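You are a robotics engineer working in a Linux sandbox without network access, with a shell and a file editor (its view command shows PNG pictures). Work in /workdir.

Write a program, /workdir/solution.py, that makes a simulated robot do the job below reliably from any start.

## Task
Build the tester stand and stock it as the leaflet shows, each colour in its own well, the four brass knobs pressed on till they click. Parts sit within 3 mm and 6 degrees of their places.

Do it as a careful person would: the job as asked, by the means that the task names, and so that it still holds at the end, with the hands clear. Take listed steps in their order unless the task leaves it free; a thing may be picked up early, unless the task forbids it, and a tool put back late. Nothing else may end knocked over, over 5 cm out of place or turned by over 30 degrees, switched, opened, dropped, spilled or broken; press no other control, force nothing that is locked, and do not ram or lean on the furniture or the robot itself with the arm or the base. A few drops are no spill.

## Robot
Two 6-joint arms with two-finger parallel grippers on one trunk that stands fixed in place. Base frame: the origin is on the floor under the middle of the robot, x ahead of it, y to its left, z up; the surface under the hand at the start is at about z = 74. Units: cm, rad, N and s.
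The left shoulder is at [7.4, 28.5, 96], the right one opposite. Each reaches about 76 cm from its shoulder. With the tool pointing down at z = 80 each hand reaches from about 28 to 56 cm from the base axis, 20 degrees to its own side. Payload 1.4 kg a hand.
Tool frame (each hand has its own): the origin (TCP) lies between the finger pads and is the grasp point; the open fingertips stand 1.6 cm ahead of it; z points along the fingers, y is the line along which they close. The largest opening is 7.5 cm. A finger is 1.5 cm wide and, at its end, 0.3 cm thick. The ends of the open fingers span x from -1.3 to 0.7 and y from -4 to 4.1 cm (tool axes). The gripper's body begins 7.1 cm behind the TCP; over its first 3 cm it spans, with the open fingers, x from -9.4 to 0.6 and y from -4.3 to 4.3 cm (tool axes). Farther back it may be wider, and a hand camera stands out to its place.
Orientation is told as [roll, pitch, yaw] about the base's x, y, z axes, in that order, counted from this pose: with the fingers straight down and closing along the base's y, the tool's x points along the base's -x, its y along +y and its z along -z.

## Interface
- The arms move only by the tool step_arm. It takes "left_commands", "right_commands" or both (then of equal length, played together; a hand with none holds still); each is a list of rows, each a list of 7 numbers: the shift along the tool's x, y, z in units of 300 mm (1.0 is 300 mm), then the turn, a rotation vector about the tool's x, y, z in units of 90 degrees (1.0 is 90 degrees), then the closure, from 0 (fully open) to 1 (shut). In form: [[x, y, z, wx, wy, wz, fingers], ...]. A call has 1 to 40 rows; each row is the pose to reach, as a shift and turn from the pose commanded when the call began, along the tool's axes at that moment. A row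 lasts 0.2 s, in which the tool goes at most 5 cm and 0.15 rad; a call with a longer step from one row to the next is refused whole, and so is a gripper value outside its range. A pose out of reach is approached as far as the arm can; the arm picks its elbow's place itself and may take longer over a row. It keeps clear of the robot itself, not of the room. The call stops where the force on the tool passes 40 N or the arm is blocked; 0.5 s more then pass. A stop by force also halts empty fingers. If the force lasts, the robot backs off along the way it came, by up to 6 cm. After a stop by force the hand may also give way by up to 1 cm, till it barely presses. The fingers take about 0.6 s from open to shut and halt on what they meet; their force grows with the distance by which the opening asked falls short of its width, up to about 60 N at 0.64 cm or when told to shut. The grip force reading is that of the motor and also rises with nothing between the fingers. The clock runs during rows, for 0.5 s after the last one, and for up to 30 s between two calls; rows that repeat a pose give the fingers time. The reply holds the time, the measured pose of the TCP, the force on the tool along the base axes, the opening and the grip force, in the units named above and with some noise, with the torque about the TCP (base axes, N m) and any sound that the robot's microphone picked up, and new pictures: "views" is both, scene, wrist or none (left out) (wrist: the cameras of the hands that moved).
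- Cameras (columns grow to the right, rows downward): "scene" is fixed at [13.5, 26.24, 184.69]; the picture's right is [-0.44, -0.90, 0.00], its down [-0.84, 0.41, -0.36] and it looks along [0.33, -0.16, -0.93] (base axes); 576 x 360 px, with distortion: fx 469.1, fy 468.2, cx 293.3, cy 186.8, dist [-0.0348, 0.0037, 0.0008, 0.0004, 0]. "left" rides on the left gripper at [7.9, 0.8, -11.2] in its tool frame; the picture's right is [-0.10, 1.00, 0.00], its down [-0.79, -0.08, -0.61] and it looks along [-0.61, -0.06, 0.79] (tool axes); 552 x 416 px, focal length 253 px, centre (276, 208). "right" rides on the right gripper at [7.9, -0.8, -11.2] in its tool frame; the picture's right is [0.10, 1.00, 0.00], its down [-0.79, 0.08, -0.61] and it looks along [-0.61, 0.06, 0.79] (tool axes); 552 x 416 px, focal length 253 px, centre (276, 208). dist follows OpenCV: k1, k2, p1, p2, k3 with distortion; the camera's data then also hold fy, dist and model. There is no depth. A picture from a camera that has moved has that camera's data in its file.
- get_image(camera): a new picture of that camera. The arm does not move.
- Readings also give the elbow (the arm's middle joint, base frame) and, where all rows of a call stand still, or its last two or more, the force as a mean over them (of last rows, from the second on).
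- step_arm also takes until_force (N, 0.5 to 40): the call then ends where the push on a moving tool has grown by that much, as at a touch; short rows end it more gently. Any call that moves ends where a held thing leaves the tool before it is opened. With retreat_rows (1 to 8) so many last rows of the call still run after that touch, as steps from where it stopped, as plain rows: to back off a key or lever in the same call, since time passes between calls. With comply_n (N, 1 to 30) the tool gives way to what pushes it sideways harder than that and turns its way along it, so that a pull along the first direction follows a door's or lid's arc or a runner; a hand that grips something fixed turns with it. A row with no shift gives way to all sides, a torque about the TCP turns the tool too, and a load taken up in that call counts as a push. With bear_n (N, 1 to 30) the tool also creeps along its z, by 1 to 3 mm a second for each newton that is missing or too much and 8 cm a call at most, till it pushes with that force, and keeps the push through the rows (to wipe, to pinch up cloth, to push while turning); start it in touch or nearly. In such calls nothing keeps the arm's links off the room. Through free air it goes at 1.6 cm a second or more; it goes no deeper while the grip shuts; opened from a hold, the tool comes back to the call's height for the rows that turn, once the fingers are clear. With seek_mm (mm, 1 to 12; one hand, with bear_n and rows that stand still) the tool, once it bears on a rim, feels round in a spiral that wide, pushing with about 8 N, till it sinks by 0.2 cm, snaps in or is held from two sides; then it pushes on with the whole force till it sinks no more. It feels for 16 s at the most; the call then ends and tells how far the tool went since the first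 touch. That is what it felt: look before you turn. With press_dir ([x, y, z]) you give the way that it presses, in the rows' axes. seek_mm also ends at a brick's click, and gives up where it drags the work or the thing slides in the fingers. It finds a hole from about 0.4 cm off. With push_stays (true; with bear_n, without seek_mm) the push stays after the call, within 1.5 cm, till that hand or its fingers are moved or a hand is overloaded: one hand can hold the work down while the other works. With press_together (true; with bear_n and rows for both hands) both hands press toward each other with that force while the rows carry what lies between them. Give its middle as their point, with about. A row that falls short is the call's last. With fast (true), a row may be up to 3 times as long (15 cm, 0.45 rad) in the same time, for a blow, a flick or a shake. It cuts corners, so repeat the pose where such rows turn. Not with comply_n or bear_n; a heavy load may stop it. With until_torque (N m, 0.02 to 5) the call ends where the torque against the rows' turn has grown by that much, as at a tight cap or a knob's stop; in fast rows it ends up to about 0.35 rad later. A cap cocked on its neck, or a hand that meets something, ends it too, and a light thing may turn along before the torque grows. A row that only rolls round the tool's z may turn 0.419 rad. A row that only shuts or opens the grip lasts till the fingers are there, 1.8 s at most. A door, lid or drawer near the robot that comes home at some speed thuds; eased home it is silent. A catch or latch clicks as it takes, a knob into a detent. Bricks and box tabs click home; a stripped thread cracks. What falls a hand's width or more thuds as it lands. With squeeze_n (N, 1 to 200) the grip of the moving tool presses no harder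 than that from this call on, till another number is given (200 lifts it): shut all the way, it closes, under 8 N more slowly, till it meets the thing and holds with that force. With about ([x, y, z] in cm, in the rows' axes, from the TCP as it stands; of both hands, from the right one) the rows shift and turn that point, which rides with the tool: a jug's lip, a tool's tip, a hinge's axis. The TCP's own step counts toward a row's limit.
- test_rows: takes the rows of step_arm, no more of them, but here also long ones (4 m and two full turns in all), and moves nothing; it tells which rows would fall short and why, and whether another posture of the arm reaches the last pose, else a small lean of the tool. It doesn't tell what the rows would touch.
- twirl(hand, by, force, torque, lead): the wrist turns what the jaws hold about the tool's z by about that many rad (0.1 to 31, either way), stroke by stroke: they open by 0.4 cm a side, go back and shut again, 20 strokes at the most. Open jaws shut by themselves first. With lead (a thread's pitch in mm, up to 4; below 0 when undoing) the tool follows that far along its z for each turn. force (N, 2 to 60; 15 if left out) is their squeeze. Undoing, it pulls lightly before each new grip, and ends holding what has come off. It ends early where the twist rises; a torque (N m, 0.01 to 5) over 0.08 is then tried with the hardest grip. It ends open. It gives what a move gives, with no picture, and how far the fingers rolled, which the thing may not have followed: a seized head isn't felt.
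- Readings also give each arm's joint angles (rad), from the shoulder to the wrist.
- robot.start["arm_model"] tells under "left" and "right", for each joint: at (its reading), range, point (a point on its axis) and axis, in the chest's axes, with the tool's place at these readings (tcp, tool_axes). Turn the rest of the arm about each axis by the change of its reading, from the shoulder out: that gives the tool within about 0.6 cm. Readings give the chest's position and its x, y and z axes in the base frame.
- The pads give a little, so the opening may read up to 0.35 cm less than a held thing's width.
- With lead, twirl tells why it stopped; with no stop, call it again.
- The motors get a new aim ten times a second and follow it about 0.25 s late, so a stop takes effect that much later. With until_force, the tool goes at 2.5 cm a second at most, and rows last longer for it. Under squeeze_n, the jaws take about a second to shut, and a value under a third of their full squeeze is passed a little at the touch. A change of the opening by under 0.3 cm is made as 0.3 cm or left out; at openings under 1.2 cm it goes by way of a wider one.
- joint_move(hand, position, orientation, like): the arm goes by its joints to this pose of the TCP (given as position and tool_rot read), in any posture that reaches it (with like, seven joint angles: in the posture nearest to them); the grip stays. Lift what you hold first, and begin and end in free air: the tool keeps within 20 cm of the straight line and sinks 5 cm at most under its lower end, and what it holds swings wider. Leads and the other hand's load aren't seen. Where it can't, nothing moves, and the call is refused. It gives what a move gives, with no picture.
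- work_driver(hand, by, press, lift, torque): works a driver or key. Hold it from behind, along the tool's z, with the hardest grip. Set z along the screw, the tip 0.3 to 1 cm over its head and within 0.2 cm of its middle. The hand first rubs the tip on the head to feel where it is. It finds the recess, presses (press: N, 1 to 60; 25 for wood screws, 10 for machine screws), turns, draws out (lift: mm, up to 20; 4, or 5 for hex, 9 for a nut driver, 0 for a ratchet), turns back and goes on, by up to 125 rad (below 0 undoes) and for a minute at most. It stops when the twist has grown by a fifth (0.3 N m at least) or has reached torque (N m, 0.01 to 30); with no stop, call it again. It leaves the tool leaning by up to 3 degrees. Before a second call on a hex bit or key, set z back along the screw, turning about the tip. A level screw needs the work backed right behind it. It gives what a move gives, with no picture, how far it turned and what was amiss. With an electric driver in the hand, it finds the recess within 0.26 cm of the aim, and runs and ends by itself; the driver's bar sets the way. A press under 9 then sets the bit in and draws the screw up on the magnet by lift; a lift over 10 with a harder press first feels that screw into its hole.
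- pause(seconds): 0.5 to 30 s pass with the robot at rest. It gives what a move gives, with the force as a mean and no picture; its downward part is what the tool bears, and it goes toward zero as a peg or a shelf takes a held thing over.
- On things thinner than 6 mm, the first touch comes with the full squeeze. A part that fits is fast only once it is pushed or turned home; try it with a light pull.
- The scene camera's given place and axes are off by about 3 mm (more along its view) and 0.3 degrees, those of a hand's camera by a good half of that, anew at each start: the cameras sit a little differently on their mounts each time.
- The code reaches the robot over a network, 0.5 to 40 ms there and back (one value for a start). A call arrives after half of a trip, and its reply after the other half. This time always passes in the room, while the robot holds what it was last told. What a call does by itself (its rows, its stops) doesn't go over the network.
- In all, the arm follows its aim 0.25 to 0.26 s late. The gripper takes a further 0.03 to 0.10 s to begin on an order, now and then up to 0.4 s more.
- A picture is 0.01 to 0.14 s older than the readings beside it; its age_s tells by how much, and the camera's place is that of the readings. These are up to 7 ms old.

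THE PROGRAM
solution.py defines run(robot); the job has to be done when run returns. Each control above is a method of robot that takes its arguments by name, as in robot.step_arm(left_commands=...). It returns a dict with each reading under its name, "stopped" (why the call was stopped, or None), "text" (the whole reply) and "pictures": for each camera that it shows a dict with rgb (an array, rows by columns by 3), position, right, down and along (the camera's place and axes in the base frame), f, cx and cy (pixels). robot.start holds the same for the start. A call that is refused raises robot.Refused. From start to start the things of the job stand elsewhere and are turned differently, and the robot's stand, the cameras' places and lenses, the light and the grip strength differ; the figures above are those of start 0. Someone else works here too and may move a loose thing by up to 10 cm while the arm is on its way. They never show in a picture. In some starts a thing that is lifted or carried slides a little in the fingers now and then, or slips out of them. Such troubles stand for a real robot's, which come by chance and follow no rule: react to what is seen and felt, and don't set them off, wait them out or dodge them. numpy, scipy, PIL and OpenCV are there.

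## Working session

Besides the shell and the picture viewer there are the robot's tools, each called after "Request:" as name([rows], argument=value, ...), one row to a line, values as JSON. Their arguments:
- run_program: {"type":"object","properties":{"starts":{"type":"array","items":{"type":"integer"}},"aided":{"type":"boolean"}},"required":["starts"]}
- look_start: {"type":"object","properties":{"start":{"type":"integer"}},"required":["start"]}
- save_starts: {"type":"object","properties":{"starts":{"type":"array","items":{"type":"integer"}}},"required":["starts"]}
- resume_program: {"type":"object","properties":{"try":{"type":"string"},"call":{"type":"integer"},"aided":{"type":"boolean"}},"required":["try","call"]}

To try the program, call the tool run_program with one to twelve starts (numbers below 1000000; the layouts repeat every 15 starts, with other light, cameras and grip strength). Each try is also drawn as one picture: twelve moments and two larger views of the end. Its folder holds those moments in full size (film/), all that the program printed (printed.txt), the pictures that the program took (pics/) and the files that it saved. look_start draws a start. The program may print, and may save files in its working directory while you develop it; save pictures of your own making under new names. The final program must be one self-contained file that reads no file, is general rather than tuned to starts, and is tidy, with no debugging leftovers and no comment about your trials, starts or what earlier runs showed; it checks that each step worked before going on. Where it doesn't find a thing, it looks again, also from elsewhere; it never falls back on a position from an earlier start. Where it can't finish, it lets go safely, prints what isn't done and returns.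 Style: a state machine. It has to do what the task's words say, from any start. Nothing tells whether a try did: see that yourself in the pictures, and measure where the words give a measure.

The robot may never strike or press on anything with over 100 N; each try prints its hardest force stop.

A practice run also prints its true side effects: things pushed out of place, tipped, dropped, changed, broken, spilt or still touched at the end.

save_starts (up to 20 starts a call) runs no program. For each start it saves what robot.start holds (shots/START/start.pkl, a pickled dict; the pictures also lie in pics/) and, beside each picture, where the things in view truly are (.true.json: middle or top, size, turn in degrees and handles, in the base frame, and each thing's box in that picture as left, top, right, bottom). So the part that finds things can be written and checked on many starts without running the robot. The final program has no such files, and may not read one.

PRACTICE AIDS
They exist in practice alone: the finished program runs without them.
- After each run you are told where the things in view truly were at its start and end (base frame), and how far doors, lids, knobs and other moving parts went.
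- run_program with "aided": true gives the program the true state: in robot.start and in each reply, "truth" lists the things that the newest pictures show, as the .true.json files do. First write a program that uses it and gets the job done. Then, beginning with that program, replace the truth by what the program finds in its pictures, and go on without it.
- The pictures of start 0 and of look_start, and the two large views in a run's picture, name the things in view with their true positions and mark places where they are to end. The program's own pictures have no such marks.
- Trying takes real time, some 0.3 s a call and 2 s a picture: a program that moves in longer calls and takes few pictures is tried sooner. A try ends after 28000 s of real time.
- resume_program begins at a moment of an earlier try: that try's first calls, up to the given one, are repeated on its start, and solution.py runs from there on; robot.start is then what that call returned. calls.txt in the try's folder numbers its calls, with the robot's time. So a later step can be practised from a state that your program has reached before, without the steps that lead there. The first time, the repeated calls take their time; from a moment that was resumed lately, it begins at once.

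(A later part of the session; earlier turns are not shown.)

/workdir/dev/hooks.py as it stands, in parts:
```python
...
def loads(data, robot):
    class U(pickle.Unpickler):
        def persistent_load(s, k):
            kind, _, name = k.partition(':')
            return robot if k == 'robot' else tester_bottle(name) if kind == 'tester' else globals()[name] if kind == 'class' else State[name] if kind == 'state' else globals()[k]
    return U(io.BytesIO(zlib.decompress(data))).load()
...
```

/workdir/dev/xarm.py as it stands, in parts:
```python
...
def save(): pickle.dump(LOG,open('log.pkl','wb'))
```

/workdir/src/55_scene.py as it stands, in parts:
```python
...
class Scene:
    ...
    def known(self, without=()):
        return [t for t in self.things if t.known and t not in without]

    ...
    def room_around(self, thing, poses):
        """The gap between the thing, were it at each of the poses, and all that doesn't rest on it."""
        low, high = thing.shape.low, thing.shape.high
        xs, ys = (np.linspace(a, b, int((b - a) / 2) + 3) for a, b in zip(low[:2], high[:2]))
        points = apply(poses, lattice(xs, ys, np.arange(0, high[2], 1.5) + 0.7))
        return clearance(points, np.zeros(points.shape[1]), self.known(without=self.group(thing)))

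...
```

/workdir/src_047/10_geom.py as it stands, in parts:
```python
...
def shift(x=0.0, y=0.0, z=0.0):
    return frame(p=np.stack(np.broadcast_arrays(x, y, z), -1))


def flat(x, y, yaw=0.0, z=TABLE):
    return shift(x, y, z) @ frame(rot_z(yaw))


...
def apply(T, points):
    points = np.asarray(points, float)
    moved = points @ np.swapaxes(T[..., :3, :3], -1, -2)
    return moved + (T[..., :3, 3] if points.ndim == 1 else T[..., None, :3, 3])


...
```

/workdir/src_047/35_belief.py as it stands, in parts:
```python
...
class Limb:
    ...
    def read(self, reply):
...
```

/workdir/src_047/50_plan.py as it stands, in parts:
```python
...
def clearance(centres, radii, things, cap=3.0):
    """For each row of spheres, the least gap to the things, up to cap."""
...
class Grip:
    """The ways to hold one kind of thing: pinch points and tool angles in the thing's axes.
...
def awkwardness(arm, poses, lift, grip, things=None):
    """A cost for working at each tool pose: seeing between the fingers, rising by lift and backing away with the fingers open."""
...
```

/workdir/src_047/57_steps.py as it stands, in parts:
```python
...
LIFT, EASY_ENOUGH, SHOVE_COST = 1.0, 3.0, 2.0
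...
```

View /workdir/tmp/m.png

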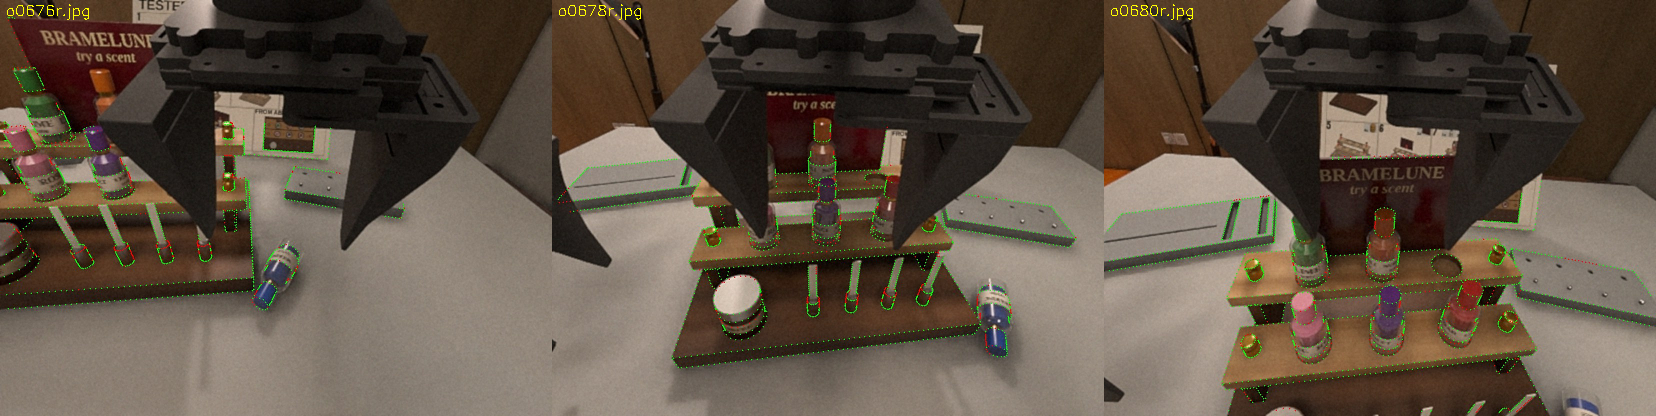

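```bash
cd /workdir && cat src/32_parts.py src/35_belief.py; grep -n "lying" src/*.py; cat dev/R.py dev/sub.py; grep -n "grip\b" src/60_arm.py src/90_job.py src/57_steps.py src/55_scene.py src/40_vision.py | wc -l
```

```text
def wells(x, ys, z, radius, count=20):
    return [ring(x, y, z - 0.04, radius, count) for y in ys]


def lattice(xs, ys, zs):
    return np.column_stack(grid(xs, ys, zs))


def stepped_panel():
    profile = [(-5.5, 0), (5.5, 0), (5.5, HIGH_STEP), (-0.1, HIGH_STEP), (-0.1, LOW_STEP), (-5.5, LOW_STEP)]
    edges = [outline([(x, y, z) for x, z in profile]) for y in (-0.6, 0.6)]
    edges += [line((x, -0.6, z), (x, 0.6, z), 0.3) for x, z in profile]
    edges += [ring(x, 0, z, 0.29, 10) for x, z in PINS]
    return Shape(edges, [slab(5.5, 0.6, LOW_STEP), (-0.1, -0.6, 0, 5.5, 0.6, HIGH_STEP)],
                 [(x, 0, 0.3, z, z + PIN) for x, z in PINS], [(x, 0, 0.29, z + 0.1, z + PIN - 0.3) for x, z in PINS],
                 spots={"shaded walnut": np.vstack([lattice((-4, -1), 0, 3), lattice((1, 4), 0, 7.5)])})


def tester_bottle(colour):
    rings = ((8.24, 0.86, 16), (6.3, 0.86, 16), (3.81, 1.565, 24), (1.98, 1.565, 24), (0.98, 1.29, 20))
    return Shape([ring(0, 0, *r) for r in rings], rods=[(0, 0, 0.85, 5.5, 8.2), (0, 0, 1.3, 1.0, 5.3), (0, 0, 1.57, 1.98, 3.81)],
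                 flanks=[(0, 0, 0.86, 6.5, 8.0), (0, 0, 1.29, 4.0, 4.9), (0, 0, 1.565, 2.1, 3.7)],
                 glass=[(0, 0, 1.54, 0, 5.9)], spots={colour: lattice(0, (-0.4, 0.4), (3.9, 6.0, 7.0, 8.0))}, crisp=0.58)


def printed_leaflet():
    rules = [line((0, -20.1, z), (0, 20.1, z), 1.5) for z in (9.45, 18.25, 27.0)]
    sheet = outline([(0, -21.05, 0), (0, 21.05, 0), (0, 21.05, 30.1), (0, -21.05, 30.1)], 1.0)
    plan = outline([(0, -7.4, 1.15), (0, -17.85, 1.15), (0, -17.85, 8.0), (0, -7.4, 8.0)], 0.3)
    return Shape([sheet, plan] + rules, [(0, -21.05, 0, 0.3, 21.05, 30.1)],
                 spots={"print": lattice(0, (-8.2, -11.4, -13.8, -16.2), (1.6, 3.2))})


BASE_TOP, SHELF_TOP, RACK_TOP, TRAY_TOP = 2.4, 1.4, 2.0, 1.8
SLOT_X, SIDE_YS, WELL_YS = 3.0, (12.5, -12.5), (7.0, 0.0, -7.0)
FRONT_ROW_X, JAR_Y, HOLDER_YS = -6.6, 9.0, (-10.0, -6.0, -2.0, 2.0)
LOW_STEP, HIGH_STEP, PIN = 4.6, 9.0, 2.2
PINS = ((-2.85, LOW_STEP), (2.25, HIGH_STEP))
UPPER_HOLE_X, UPPER_WELL_X, BOARD_SLOT_X = -0.5, -0.72, 1.9
POCKET_YS, TRAY_YS = (-11.55, -6.05), (6.75, 2.25, -2.25, -6.75)
PANEL_DEPTH, BOARD_DEPTH, WELL_DEPTH, JAR_DEPTH, PEG = 1.6, 1.1, 0.9, 0.8, 1.2
PLAN_DOTS = [(0, y, z) for z in (6.35, 4.6) for y in (-10.15, -12.6, -15.08)]
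BLANK_PAPER = (0, -6.3, 5.5)

BASE = Shape([block(9.8, 15.0, BASE_TOP, 0.3)] + wells(FRONT_ROW_X, [JAR_Y], BASE_TOP, 2.19, 24)
             + [oblong(SLOT_X, y, BASE_TOP - 0.03, 5.57, 0.67) for y in SIDE_YS]
             + wells(FRONT_ROW_X, HOLDER_YS, BASE_TOP, 0.31, 8), [slab(9.8, 15.0, BASE_TOP)],
             spots={"walnut": lattice((-8.8, -3.5, 3, 8.8), (-14, -7, 0, 7, 14), BASE_TOP)})
PANEL = stepped_panel()
SHELF_SPOTS = {"maple": lattice((-1.6, 0.8), (-13.5, -10, -3.5, 3.5, 10, 13.5), SHELF_TOP)}
PLAIN_SHELF = Shape([block(2.5, 14.5, SHELF_TOP)] + wells(0, SIDE_YS, SHELF_TOP, 0.35, 10) + wells(0, WELL_YS, SHELF_TOP, 1.63),
                    [slab(2.5, 14.5, SHELF_TOP)], spots=SHELF_SPOTS)
SLOTTED_SHELF = Shape([block(2.8, 14.5, SHELF_TOP), oblong(BOARD_SLOT_X, 0, SHELF_TOP - 0.03, 0.25, 8.08)]
                      + wells(UPPER_HOLE_X, SIDE_YS, SHELF_TOP, 0.35, 10) + wells(UPPER_WELL_X, WELL_YS, SHELF_TOP, 1.63),
                      [slab(2.8, 14.5, SHELF_TOP)], spots=SHELF_SPOTS)
BOARD = Shape([block(0.2, 8.0, 12.5)], [slab(0.2, 8.0, 12.5)], spots={"maroon": lattice(-0.2, (-7, -2.5, 2.5, 7), (2.6, 5, 7, 11.8))})
RACK = Shape([block(6.3, 13.25, RACK_TOP)] + [oblong(0, y, RACK_TOP - 0.03, 5.6, 0.7) for y in POCKET_YS],
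             [slab(6.3, 13.25, RACK_TOP)], spots={"grey": lattice(-5, (-2, 3, 8, 12), RACK_TOP)}, crisp=0.7)
TRAY = Shape([block(4.2, 9.0, TRAY_TOP)], [slab(4.2, 9.0, TRAY_TOP)],
             spots={"grey": lattice((-3.4, 0.5), (-8.3, -4.5, 0, 4.5, 8.3), TRAY_TOP)}, crisp=0.68)
KNOB = Shape([ring(0, 0, 0, 0.675, 28), ring(0, 0, 1.74, 0.59, 20)], rods=[(0, 0, 0.68, 0, 1.75)],
             flanks=[(0, 0, 0.675, 0.1, 1.0), (0, 0, 0.66, 1.3, 1.6)], spots={"brass": lattice(0, 0, (0.5, 1.2))})
HOLDER = Shape([ring(0, 0, PEG, 0.6, 24), ring(0, 0, 3.4, 0.6, 24)] + [line((0, y, 3.8), (0, y, 8.4), 0.3) for y in (-0.36, 0.36)],
               [(-0.07, -0.35, 3.4, 0.07, 0.35, 8.4)], [(0, 0, 0.6, PEG, 3.4), (0, 0, 0.28, 0, PEG)],
               [(0, 0, 0.6, PEG + 0.1, 3.3), (0, 0, 0.27, 0.3, PEG - 0.1)], spots={"grey": lattice(0, 0, (1.8, 2.8))})
JAR = Shape([ring(0, 0, z, r, 24) for z, r in ((4.95, 2.04), (3.73, 2.07), (2.9, 2.1), (1.66, 2.1), (0.1, 2.05))],
            rods=[(0, 0, 2.08, 0, 5.0)], flanks=[(0, 0, 2.06, 0.4, 1.6), (0, 0, 2.07, 4.0, 4.7)],
            spots={"lid": lattice((-1, 1), (-1, 1), 4.95), "coffee": lattice(-1.9, (-0.8, 0, 0.8), (0.9, 3.3)),
                   "label": lattice(-1.95, (-0.8, 0, 0.8), 2.3)}, crisp=0.65)
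STAND = Shape(boxes=[slab(9.8, 15.0, BASE_TOP), (-2.5, -14.5, 0, 8.6, 14.5, 8.5), (2.9, -14.5, 0, 8.6, 14.5, 13.0)])
LEAFLET = printed_leaflet()
EASEL = Shape(boxes=[(0.5, -21, 0, 15.0, 21, 0.5)], crisp=0.7)


# ---------------------------------------------------------------- what is known, and how well

SEATED = spreads((0.05, 0.05, 0.03), (0.3, 0.3, 0.4))


class Belief:
    """One Kalman filter over the errors in the poses of arms, cameras and things.

    Each member has a slot in the error vector, tells how its pose (a twist in its own axes)
    depends on that vector, and takes corrections.
    """

    def __init__(self):
        self.members, self.covariance = [], np.zeros((0, 0))

    def join(self, member, covariance):
        self.members.append(member)
        self.covariance = block_diag(self.covariance, covariance)
        return slice(len(self.covariance) - len(covariance), len(self.covariance))

    def spread(self, H):
        return H @ self.covariance @ H.T

    def learn(self, H, prior, x, posterior):
        """Takes in that H times the errors, once spread as prior, has been narrowed to x and posterior."""
        gain = np.linalg.solve(prior, H @ self.covariance).T
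        self.covariance -= gain @ (prior - posterior) @ gain.T
        self.covariance = (self.covariance + self.covariance.T) / 2
        for member in self.members:
            member.correct(gain[member.slot] @ x)

    def measure(self, H, x, deviation):
        self.learn(H, self.spread(H) + deviation ** 2 * np.eye(len(x)), x, 0)

    def loosen(self, slot, covariance, kept=1.0):
        self.covariance[slot] *= kept
        self.covariance[:, slot] *= kept
        self.covariance[slot, slot] += covariance

    def redefine(self, slot, H):
        F = np.eye(len(self.covariance))
        F[slot] = H
        self.covariance = F @ self.covariance @ F.T


class Thing:
    """Something whose place is kept relative to what carries it: another thing, an arm, or the table (None)."""

    def __init__(self, belief, name, shape=None, grip=None):
        self.belief, self.name, self.shape, self.grip = belief, name, shape, grip
        self.place = self.carrier = self.seat = self.last_seen = None
        self.shoved, self.settled, self.way_home = False, False, np.eye(4)
        self.slot = belief.join(self, spreads(0, 0))

    @property
    def root(self):
        return self.carrier.root if isinstance(self.carrier, Thing) else self

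    @property
    def known(self):
        return self.root.place is not None

    @property
    def pose(self):
        return self.place if self.carrier is None else self.carrier.pose @ self.place

    @property
    def home(self):
        """Where it would be if the robot had not shoved it."""
        return self.pose @ self.way_home

    @property
    def may_fall(self):
        return self.carrier is None and bool(self.grip and self.grip.fallen)

    @property
    def fallen(self):
        return self.carrier is None and on_its_side(self.place)

    def sensitivity(self):
        if self.carrier is None:
            H = np.zeros((6, len(self.belief.covariance)))
        else:
            H = adjoint(inv(self.place)) @ self.carrier.sensitivity()
        H[:, self.slot] += np.eye(6)
        return H

    def sensitivity_from(self, other):
        """The same for the pose as seen from another member."""
        return self.sensitivity() - adjoint(inv(self.pose) @ other.pose) @ other.sensitivity()

    def correct(self, change):
        if self.place is not None:
            self.place = self.place @ twist(change)

    def loosen(self, covariance):
        self.belief.loosen(self.slot, covariance)

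    def put(self, carrier, place, covariance):
        self.carrier, self.place = carrier, place
        self.belief.loosen(self.slot, covariance, kept=0.0)
        return self

    def shoved_from(self, home):
        self.shoved, self.way_home = True, inv(self.pose) @ home

    def forget(self):
        self.seat, self.settled, self.last_seen = None, False, self.pose if self.known else self.last_seen
        self.put(None, None, spreads(0, 0))

    def settle(self, seat):
        """Takes in that the thing is there to stay in a seat, whose place is known better than a picture tells."""
        self.put(seat.carrier, seat.place, SEATED)
        self.seat, self.settled = seat, True

    def hand_over(self, carrier):
        self.belief.redefine(self.slot, self.sensitivity_from(carrier))
        self.carrier, self.place = carrier, inv(carrier.pose) @ self.pose

    def slip(self, cm, degrees):
        """The spread of a held thing that slides between the pads."""
        to_own = adjoint(inv(self.place) @ frame(p=PINCH))
        return to_own @ spreads((cm, 0.1 * cm, cm), (degrees / 8, degrees, degrees / 8)) @ to_own.T

    def pinched_by(self, arm, hold):
        """Hands the thing to an arm whose fingers have centred it and squared it up; hold is the tool's pose as meant."""
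        self.hand_over(arm)
        to_own = adjoint(inv(self.place) @ frame(p=PINCH))
        self.loosen(to_own @ spreads((0.06, 0.3, 0.06), (2, 0.6, 2)) @ to_own.T)
        if self.grip.round:
            points = [(0, 0, apply(hold, PINCH)[2] + z) for z in (-1, 1)]
        else:
            points = apply(hold, PINCH + np.array([(-1, 0, -1), (1, 0, -1), (0, 0, 1)]))
        across = self.place[1, :3]
        H = np.c_[np.tile(across, (len(points), 1)), np.cross(points, across)] @ self.sensitivity_from(arm)
        self.belief.measure(H, -apply(self.place, points)[:, 1], 0.015)


class Limb:
    """An arm's true pose from its readings.

    Each joint is off by a constant and the whole arm by a small motion, which about cancel for a hand over the middle of the table.
    Each joint also lags by its gear's play, and the tool is off by a twist that changes as the arm moves.
    """

    OFFSETS = np.array([0.012, 0.012, 0.03, 0.06, 0.035, 0.06])
    PLAY = np.array([2.8, 1.2, 0.4, 0.6, 1.7, 1.1]) / 1000
    MOUNT, FLEX, JITTER = spreads(0.3, (0.2, 0.7, 0)), spreads(0.12, 0.28), spreads(0.03, 0.08)

    def __init__(self, belief, side):
        self.belief, self.side, self.q, self.width = belief, side, None, None
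        self.offsets, self.mount, self.flex, self.lag = np.zeros((4, 6))
        self.middle, self.via = np.array([40, MIRROR[side] * 29, 94]), []
        causes = block_diag(np.diag(self.OFFSETS), np.sqrt(self.MOUNT))
        causes[6:9, :6] = -jacobian(side, inverse(side, tool_pose(self.middle)), self.middle)[:3] * self.OFFSETS
        self.slot = belief.join(self, block_diag(causes @ causes.T, self.FLEX))
        self.camera = Thing(belief, "camera").put(self, nominal_mount(side), spreads(0.15, 0.22))

    @property
    def stand(self):
        return frame(p=self.middle) @ twist(self.mount) @ frame(p=-self.middle)

    def pose_at(self, q):
        return self.stand @ forward(self.side, q + self.offsets + self.lag) @ twist(self.flex)

    def joints_for(self, pose):
        return inverse(self.side, inv(self.stand) @ pose @ inv(twist(self.flex))) - self.offsets - self.lag

    def jacobian(self, q, point):
        return jacobian(self.side, q + self.offsets, apply(inv(self.stand), point))

    @property
    def pose(self):
        return self.pose_at(self.q)

    def sensitivity(self):
        pose, H = self.pose, np.zeros((6, len(self.belief.covariance)))
        joints = block_diag(pose[:3, :3].T, pose[:3, :3].T) @ self.jacobian(self.q, pose[:3, 3])
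        H[:, self.slot] = np.hstack([joints, adjoint(inv(pose) @ frame(p=self.middle)), np.eye(6)])
        return H

    def correct(self, change):
        self.offsets, self.mount, self.flex = np.array([self.offsets, self.mount, self.flex]) + change.reshape(3, 6)

    def read(self, reply):
        angles = Rotation.from_euler("xyz", reply[f"{self.side}_tool_rot"])
        q = inverse(self.side, frame(angles.as_matrix() @ TOOL_DOWN, reply[f"{self.side}_position"]))
        before = q if self.q is None else self.q
        for step in np.diff([before, *self.via, q], axis=0):
            self.lag = np.clip(self.lag - step * (np.abs(step) > self.PLAY / 3), -self.PLAY, self.PLAY)
        moved = norm(q - before)
        kept = np.exp(-moved / 0.9)
        noise = (1 - kept ** 2) * self.FLEX + min(0.1 + moved / 0.01, 1) * self.JITTER
        self.belief.loosen(slice(self.slot.stop - 6, self.slot.stop), noise, kept)
        self.q, self.flex, self.via, self.width = q, kept * self.flex, [], reply[f"{self.side}_width"]
src/30_shapes.py:39:    lying: a round thing's pose on its side, with its top toward x.
src/30_shapes.py:53:        self.lying = shift(-self.middle[2], 0, self.high[0]) @ frame(rot_y(np.pi / 2))
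src/55_scene.py:116:            searches.append((all_over(1, range(0, 360, 15)) @ thing.shape.lying, 0.5, 6))
src/57_steps.py:75:    postures = [np.eye(4)] * grip.stands + [thing.shape.lying] * int(fallen)
# offline replay: job,pics,truth = at(run,call)
exec(open('/workdir/dev/S.py').read())
import os,json
exec(open('/workdir/dev/hooks.py').read())
LOGF=sys.stdout; os.makedirs('/workdir/tmp/o',exist_ok=True)
def png_for(d,side,meta):
    for f in sorted(glob.glob(f'{d}/pics/*_{side}.json')):
        j=json.load(open(f))
        if j.get('age_s')==meta.get('age_s') and np.allclose(j['position'],meta['position']): return f[:-4]+'png'
def at(run,call):
    d=f'/workdir/runs/{run}'; data,raw,truth=pickle.load(open(f'{d}/b{call:04d}.pkl','rb')); job=loads(data,None); pics={}
    for side,meta in raw.items():
        arm=getattr(job.body,side); rgb=cv2.cvtColor(cv2.imread(png_for(d,side,meta)),cv2.COLOR_BGR2RGB)
        pics[side]=job.body.picture(dict(meta,rgb=rgb),arm); pics[side].number=call
    DEV['truth']=truth; DEV['job']=job
    return job,pics,truth
def show(needed=(),scale=.7,cols=2,crop=None):
    os.chdir('/workdir/tmp/o')
    for f in glob.glob('*.jpg'): os.remove(f)
    flush_fits(needed); mont(sorted(glob.glob('*.jpg')),'/workdir/tmp/m.png',scale,cols,crop=crop); os.chdir('/workdir')
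Thing.settled=False
Thing.last_seen=None
Arm.shunned=[]
import glob
def sub(f,a,b):
    f=glob.glob(f'/workdir/src/{f}*')[0] if len(f)==2 else f
    s=open(f).read(); assert s.count(a)==1,(f,a,s.count(a)); open(f,'w').write(s.replace(a,b))
def between(f,a,z,b):
    f=glob.glob(f'/workdir/src/{f}*')[0] if len(f)==2 else f
    s=open(f).read(); assert s.count(a)==1,(f,a,s.count(a)); i=s.index(a); k=s.index(z,i+1); open(f,'w').write(s[:i]+b+s[k:])
34
```

```bash
cd /workdir && grep -n "TROUBLE" runs/047_start11[78]/log.txt | head -30; ls runs | tail -15
```

```text
runs/047_start117/log.txt:355:== c220 t468 RECOVER knob (15) TROUBLE the knob didn't go in
runs/047_start117/log.txt:679:== c422 t862 RECOVER orange tester (10) TROUBLE the right arm stopped in row 5 (right hand): the held thing left the tool; the commanded pose is now the measured one
runs/047_start117/log.txt:1108:== c655 t1357 RECOVER blotter holder (3) TROUBLE the blotter holder didn't go in
runs/047_start118/log.txt:717:== c424 t864 RECOVER blue tester (9) TROUBLE the right arm stopped in row 8 (right hand): the held thing left the tool; the commanded pose is now the measured one
runs/047_start118/log.txt:1107:== c622 t1282 RECOVER blotter holder (3) TROUBLE the blotter holder isn't to be seen
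runs/047_start118/log.txt:1202:== c674 t1387 RECOVER blue tester (1) TROUBLE the blue tester has fallen out of reach
runs/047_start118/log.txt:1213:== c680 t1405 RECOVER blue tester (1) TROUBLE the blue tester has fallen out of reach
runs/047_start118/log.txt:1224:== c686 t1420 RECOVER blue tester (1) TROUBLE the blue tester has fallen out of reach
runs/047_start118/log.txt:1235:== c692 t1435 RECOVER blue tester (1) TROUBLE the blue tester has fallen out of reach
runs/047_start118/log.txt:1246:== c698 t1451 RECOVER blue tester (1) TROUBLE the blue tester has fallen out of reach
runs/047_start118/log.txt:1257:== c704 t1467 RECOVER blue tester (1) TROUBLE the blue tester has fallen out of reach
runs/047_start118/log.txt:1268:== c710 t1482 RECOVER blue tester (1) TROUBLE the blue tester has fallen out of reach
runs/047_start118/log.txt:1279:== c716 t1497 RECOVER blue tester (1) TROUBLE the blue tester has fallen out of reach
runs/047_start118/log.txt:1290:== c722 t1512 RECOVER blue tester (1) TROUBLE the blue tester has fallen out of reach
runs/047_start118/log.txt:1301:== c728 t1528 RECOVER blue tester (1) TROUBLE the blue tester has fallen out of reach
runs/047_start118/log.txt:1312:== c734 t1544 RECOVER blue tester (1) TROUBLE the blue tester has fallen out of reach
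runs/047_start118/log.txt:1323:== c740 t1560 RECOVER blue tester (1) TROUBLE the blue tester has fallen out of reach
045_start110
045_start99
046_start109
047_start111
047_start112
047_start113
047_start114
047_start115
047_start116
047_start117
047_start118
047_start119
047_start120
047_start121
047_start122
```

```bash
cd /workdir && cat > tmp/f118b.py <<'EOF'
exec(open('/workdir/dev/R.py').read())
import time
f=sorted(glob.glob('/workdir/runs/047_start118/s0674_plan*.pkl'))[0]
job=loads(open(f,'rb').read(),None); S=job.scene; t=S.testers['blue']
for a in job.arms: a.shunned=[]
cap=t.grip.fallen
P=Grip.FALLEN_PITCHES
grips={'cap':cap,
 'body':Grip(t.shape,[(0,0,2.9)],0,P,3.1,4.6,30,round_thing=True,low=True),
 'body2':Grip(t.shape,[(0,0,2.9)],0,(-110,-100,-90,-75,-60,-45,-30,30,45,60,75,90,100,110,120),3.1,4.6,30,round_thing=True,low=True)}
def cost(g,pose):
    site=shift(z=-0.55)@pose
    H=(site@g.spins)[None]@g.poses[:,None]
    return min((awkwardness(arm,H,LIFT,g,S.known(without=[t]))+g.costs[:,None]).min() for arm in job.arms)
print({k:cost(g,t.pose) for k,g in grips.items()})
rng=np.random.default_rng(0); res=[]
while len(res)<150:
    pose=flat(rng.uniform(26,60),rng.uniform(-42,15),rng.uniform(-np.pi,np.pi))@t.shape.lying
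    if S.room_around(t,pose[None])[0]<-0.3: pass
    pts=apply(pose,[(0,0,z) for z in np.linspace(0.5,8,8)])
    g=clearance(pts[None],np.array([1.5]*5+[.85]*3),S.known(without=[t]),cap=8)[0]
    if g<0: continue
    res.append((g,*apply(pose,(0,0,4))[:2],*[cost(gr,pose) for gr in grips.values()]))
res=np.array(res); np.save('/workdir/tmp/f118b.npy',res)
for lo,hi in((0,1),(1,2.5),(2.5,5),(5,9)):
    r=res[(res[:,0]>=lo)&(res[:,0]<hi)]; ok=np.isfinite(r[:,3:])
    print(lo,hi,len(r),ok.mean(0),(ok[:,0]|ok[:,1]).mean(),(ok[:,0]|ok[:,2]).mean())
EOF
time python3 tmp/f118b.py
```

```text
{'cap': np.float64(inf), 'body': np.float64(7.395361824641897), 'body2': np.float64(7.392345566527885)}
0 1 18 [0.61 0.61 0.67] 0.7777777777777778 0.8333333333333334
1 2.5 43 [0.67 0.79 0.79] 0.813953488372093 0.813953488372093
2.5 5 36 [1. 1. 1.] 1.0 1.0
5 9 53 [0.89 0.96 1.  ] 0.9622641509433962 1.0
real	1m14.556s
user	1m14.150s
sys	0m0.552s
```

```bash
cd /workdir && cat dev/build.py dev/hooks.py | head -150; grep -n "holds(\|\.shut(\|\.fallen\|topples\|Grasp(" src/*.py
```

```text
# build.py [final] [stop=N] [from=RUN:CALL] [extra=file] [nopics]
import sys,glob,base64,os
os.chdir('/workdir'); A=dict((a.split('=')+[1])[:2] for a in sys.argv[1:])
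s=''.join(open(f).read() for f in sorted(glob.glob('src/*.py')))
if 'final' not in A:
    s+=open('dev/hooks.py').read()
    if 'stop' in A: s+=f"STOP_AT = {A['stop']}\n"
    if 'nopics' in A: s+="SAVE_PICS = False\n"
    if 'from' in A:
        run,c=A['from'].split(':'); f=max(glob.glob(f'runs/{run}/s{int(c):04d}_*.pkl'),key=lambda f:('_plan' in f,os.path.getmtime(f))); print(f)
        s+=f"SNAPSHOT, FIRST_CALL = {base64.b64encode(open(f,'rb').read())!r}, {c}\n"
    if 'extra' in A: s+=open(A['extra']).read()
open('solution.py','w').write(s); compile(s,'solution.py','exec'); print(len(s.split('\n')),'lines')


# ======================= development hooks (never in the final program)
import pickle, io, os, sys, time, base64, zlib, traceback
np.set_printoptions(precision=2, suppress=True, linewidth=200)
DEV = dict(calls=0, t=0.0, job=None, fits=[], truth=None, n=0, rec=[])
LOGF = None
def log(*a):
    global LOGF
    if LOGF is None: LOGF = open('log.txt', 'w')
    print(*a, file=LOGF, flush=True)
def mr(q): return np.round(np.asarray(q) * 1000).astype(int)
def tw(x): return np.r_[x[:3] * 10, np.degrees(x[3:])].round(1)
_call = Body.call
def call(self, control, **kw):
    DEV['calls'] += 1
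    q0 = {a.side: a.q for a in self.arms}
    r = _call(self, control, **kw)
    DEV['t'] = r['time_s']
    if r.get('pictures'): DEV['truth'] = r.get('truth'); DEV['raw'] = r['pictures']
    who = sys._getframe(1).f_code.co_name
    if who == 'play':
        f = sys._getframe(2)
        who = f.f_code.co_name
        if who in ('follow', 'bear', 'rest'): who = f.f_back.f_code.co_name + '.' + who
    extra = [l for l in r['text'].split('\n') if 'heard' in l or 'click' in l or 'thud' in l or 'reach' in l or 'short' in l]
    for a in self.arms:
        rows = kw.get(a.side + '_commands')
        if (rows is not None and who != 'pictures' or kw.get('hand') == a.side) and (not DEV.get('quiet') or r['stopped'] or extra):
            log(f"  c{DEV['calls']} {r['time_s']:.1f} {a.side[0]} {who} n{len(rows or [])} dq{mr(a.q - q0[a.side])} p{a.pose[:3, 3]} w{a.width} F{r[a.side + '_contact_force']}", r['stopped'] or '', *extra)
    DEV['rec'].append(dict(n=DEV['calls'], who=who, kw=kw, r={k: v for k, v in r.items() if k not in ('pictures',)}, q={a.side: a.q for a in self.arms}, cmd={a.side: a.command for a in self.arms}))
    return r
Body.call = call
_approach = Arm.approach
def approach(self, goal):
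    free = ''.join(str(j) for j in range(6) if goal[j] != self.q[j]); DEV['quiet'] = True
    try: _approach(self, goal)
    finally: DEV['quiet'] = False
    log(f"  c{DEV['calls']} app {free} left{mr(goal - self.q)} {((self.pose_at(goal) - self.pose)[:3, 3] * 10).round(1)} drift{mr(self.drift)}")
Arm.approach = approach
_miss = Arm.miss
def miss(self, rider, goal, leeway, hover):
    m = _miss(self, rider, goal, leeway, hover)
    if sys._getframe(1).f_code.co_name != 'aim':
        q = self.nearest(rider, goal, leeway, [1] if hover else [])[0]
        log(f"     miss {m:.1f} {tw(untwist(inv(self.pose_at(q) @ rider) @ goal))} h{(self.pose @ rider - goal)[2, 3]:.2f}")
    return m
Arm.miss = miss
_sink = Arm.sink
def sink(self, *a):
    d = _sink(self, *a); log(f"     sunk {d:.2f} of {a[1]}"); return d
Arm.sink = sink
_run = Fit.run
def frun(self):
    _run(self); DEV['fits'].append(self); self.ok = False; self.who = sys._getframe(1).f_code.co_name; return self
Fit.run = frun
_accept = Fit.accept
def accept(self, *a):
    self.ok = True; _accept(self, *a)
Fit.accept = accept
def flush_fits(needed=()):
    pics = {}
    for f in DEV['fits']: pics.setdefault(id(f.picture), []).append(f)
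    for fs in pics.values():
        pic = fs[0].picture; side = pic.camera.carrier.side; k = 2
        msg = ('; '.join(f"{'' if f.ok else '!'}{'?' * (f.who == 'find')}{f.thing.name[:7]} {f.share:.2f}/{f.count}/{f.surprise:.1f}" + (f" {tw(f.x)}" if f.thing in needed else '') for f in fs if (f.thing in needed or f.who == 'find' and f.ok or f.who != 'find' and (not f.ok or f.surprise > 3))))
        if msg: log(f"   pic c{pic.number} {side[0]}:", msg)
        if SAVE_PICS:
            im = cv2.resize(cv2.cvtColor(np.clip(pic.colour * pic.white, 0, 255).astype(np.uint8), cv2.COLOR_RGB2BGR), None, fx=k, fy=k, interpolation=cv2.INTER_CUBIC)
            for f in {f.thing: f for f in fs if f.ok or f.who != 'find'}.values():
                if not len(f.edges): continue
                P, px, n = pic.project(f.relative, f.edges); s = pic.shows(px) & (P[:, 2] > 1)
                if not s.any(): continue
                o, c = pic.nearest_edges(px[s], n[s], 1.5)
                for q, oo, cc in zip(px[s], o, c):
                    cv2.circle(im, tuple(((q + .5) * k - .5).round().astype(int).tolist()), 1, ((0, 255, 0) if f.ok else (255, 255, 0)) if abs(oo) < .8 and cc > .1 else (0, 0, 255), -1)
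            cv2.imwrite(f"o{pic.number:04d}{side[0]}{'' if not os.path.exists(f'o{pic.number:04d}{side[0]}.jpg') else 'b'}.jpg", im, [cv2.IMWRITE_JPEG_QUALITY, 88])
    DEV['fits'] = []
_pictures = Body.pictures
def pictures(self, *arms):
    flush_fits()
    P = _pictures(self, *arms)
    for p in P: p.number = DEV['calls']
    if SAVE_PICS: pickle.dump((dumps(DEV['job']), {k: {a: b for a, b in v.items() if a != 'rgb'} for k, v in DEV['raw'].items()}, DEV['truth']), open(f"b{DEV['calls']:04d}.pkl", 'wb'))
    return P
Body.pictures = pictures
def true_offset(thing, base):
    T = DEV['truth'] or []
    def tp(t):
        m = [u for u in T if u['name'].endswith(t.name)]
        return min(m, key=lambda u: norm(t.pose[:2, 3] - u['centre'][:2])) if m else None
    a, b = tp(thing), tp(base)
    if a and b:
        B = flat(*b['centre'][:2], rad(b['yaw'] + 90)); B = B if abs(yaw_of(B)) < 1.6 else B @ frame(rot_z(np.pi))
        mid = apply(inv(base.pose) @ thing.pose, (thing.shape.low + thing.shape.high) / 2)
        return f"true {apply(inv(B), np.array(a['centre']))} z{a['foot_top_z']} yaw{a['yaw'] - b['yaw']:.0f} est {mid} yaw{np.degrees(yaw_of(inv(base.pose) @ thing.pose)):.1f}"
_look = Job.look
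def look(self, arms, *needed):
    try: return _look(self, arms, *needed)
    finally:
        flush_fits(needed)
        if needed and DEV['truth']:
            s = true_offset(needed[0], self.scene.base)
            if s: log('     ', s)
Job.look = look
_view = Job.view
def view(self, arm, points, bearing, slope, distance, *needed):
    try: return _view(self, arm, points, bearing, slope, distance, *needed)
    finally: flush_fits(needed)
Job.view = view
_follow_slide = Scene.follow_slide
def follow_slide(self, picture, thing):
    n, before = len(DEV['fits']), thing.place
    r = _follow_slide(self, picture, thing); fs = DEV['fits'][n:]; del DEV['fits'][n:]
    if r or len(fs) > 1 and fs[1].share > fs[0].share + 0.01: log(f"     SLIDE{'D' * r} {thing.name} " + ' '.join(f'{f.share:.2f}/{f.count}' for f in fs), tw(untwist(inv(before) @ thing.place)))
    return r
Scene.follow_slide = follow_slide
_error = Step.error
def error(self):
    e = _error(self); log(f"     error {self.thing.name} {tw(untwist(inv(self.seat.pose) @ self.thing.pose))} {np.round(e, 2)}"); return e
Step.error = error
def constants():
    return {k: v for k, v in globals().items() if isinstance(v, (Shape, Grip))}
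def dumps(job):
    names = {id(v): k for k, v in constants().items()}
    names.update({id(t.shape): 'tester:' + c for c, t in job.scene.testers.items()}); names[id(job.body.robot)] = 'robot'
    class P(pickle.Pickler):
        def persistent_id(s, o):
            if isinstance(o, type) and globals().get(o.__name__) is o and o.__module__ == Job.__module__: return 'class:' + o.__name__
            return 'state:' + o.name if isinstance(o, State) else names.get(id(o))
    f = io.BytesIO(); P(f, 2).dump(job); return zlib.compress(f.getvalue())
def loads(data, robot):
    class U(pickle.Unpickler):
        def persistent_load(s, k):
            kind, _, name = k.partition(':')
            return robot if k == 'robot' else tester_bottle(name) if kind == 'tester' else globals()[name] if kind == 'class' else State[name] if kind == 'state' else globals()[k]
    return U(io.BytesIO(zlib.decompress(data))).load()
src/35_belief.py:76:        return self.carrier is None and bool(self.grip and self.grip.fallen)
src/50_plan.py:146:    stands tells whether it stays upright on the bare table. If it topples when dropped, fallen is the grip for it then.
src/50_plan.py:153:                 weight=0, stand_off=4.5, balance=None, round_thing=False, stands=True, topples=False, low=False):
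src/50_plan.py:155:        self.round, self.stands, self.low, self.fallen = round_thing, stands, low, None
src/50_plan.py:156:        if topples:
src/50_plan.py:158:            self.fallen = Grip(shape, points_then, yaws, self.FALLEN_PITCHES, size, opening, squeeze, round_thing=True, low=True)
src/50_plan.py:195:        grip = thing.grip.fallen if thing.fallen else thing.grip
src/50_plan.py:209:    return min((Grasp(arm, thing, sites) for arm in arms), key=lambda grasp: grasp.cost)
src/50_plan.py:224:                   size=1.7, opening=3.8, squeeze=30, weight=0.5, round_thing=True, topples=True)
src/50_plan.py:225:JAR_GRIP = Grip(JAR, [(0, 0, 3.4)], 0, range(10, 60, 5), size=4.15, opening=6.2, squeeze=30, weight=0.7, round_thing=True, topples=True)
src/55_scene.py:132:            if thing.fallen:  # Its colours show less truly, so its edges have to be the plainer.
src/57_steps.py:65:    best = min((Grasp(arm, thing, [site, (flat(*arm.middle[:2]), LIFT, [])]) for arm in arms), key=lambda grasp: grasp.cost)
src/57_steps.py:81:        better = grip.fallen.poses[grip.fallen.costs.argmin()]
src/60_arm.py:83:            if self.load and not self.holds(self.load):
src/60_arm.py:276:    def holds(self, thing):
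src/90_job.py:192:        self.arm.shut(thing.grip.squeeze)
src/90_job.py:193:        if not self.arm.holds(thing):
src/90_job.py:279:        if step.thing.fallen:
src/90_job.py:297:        following = next((step for step in self.steps if not step.thing.fallen), None)
src/90_job.py:418:            if arm.load and arm.holds(thing):
```

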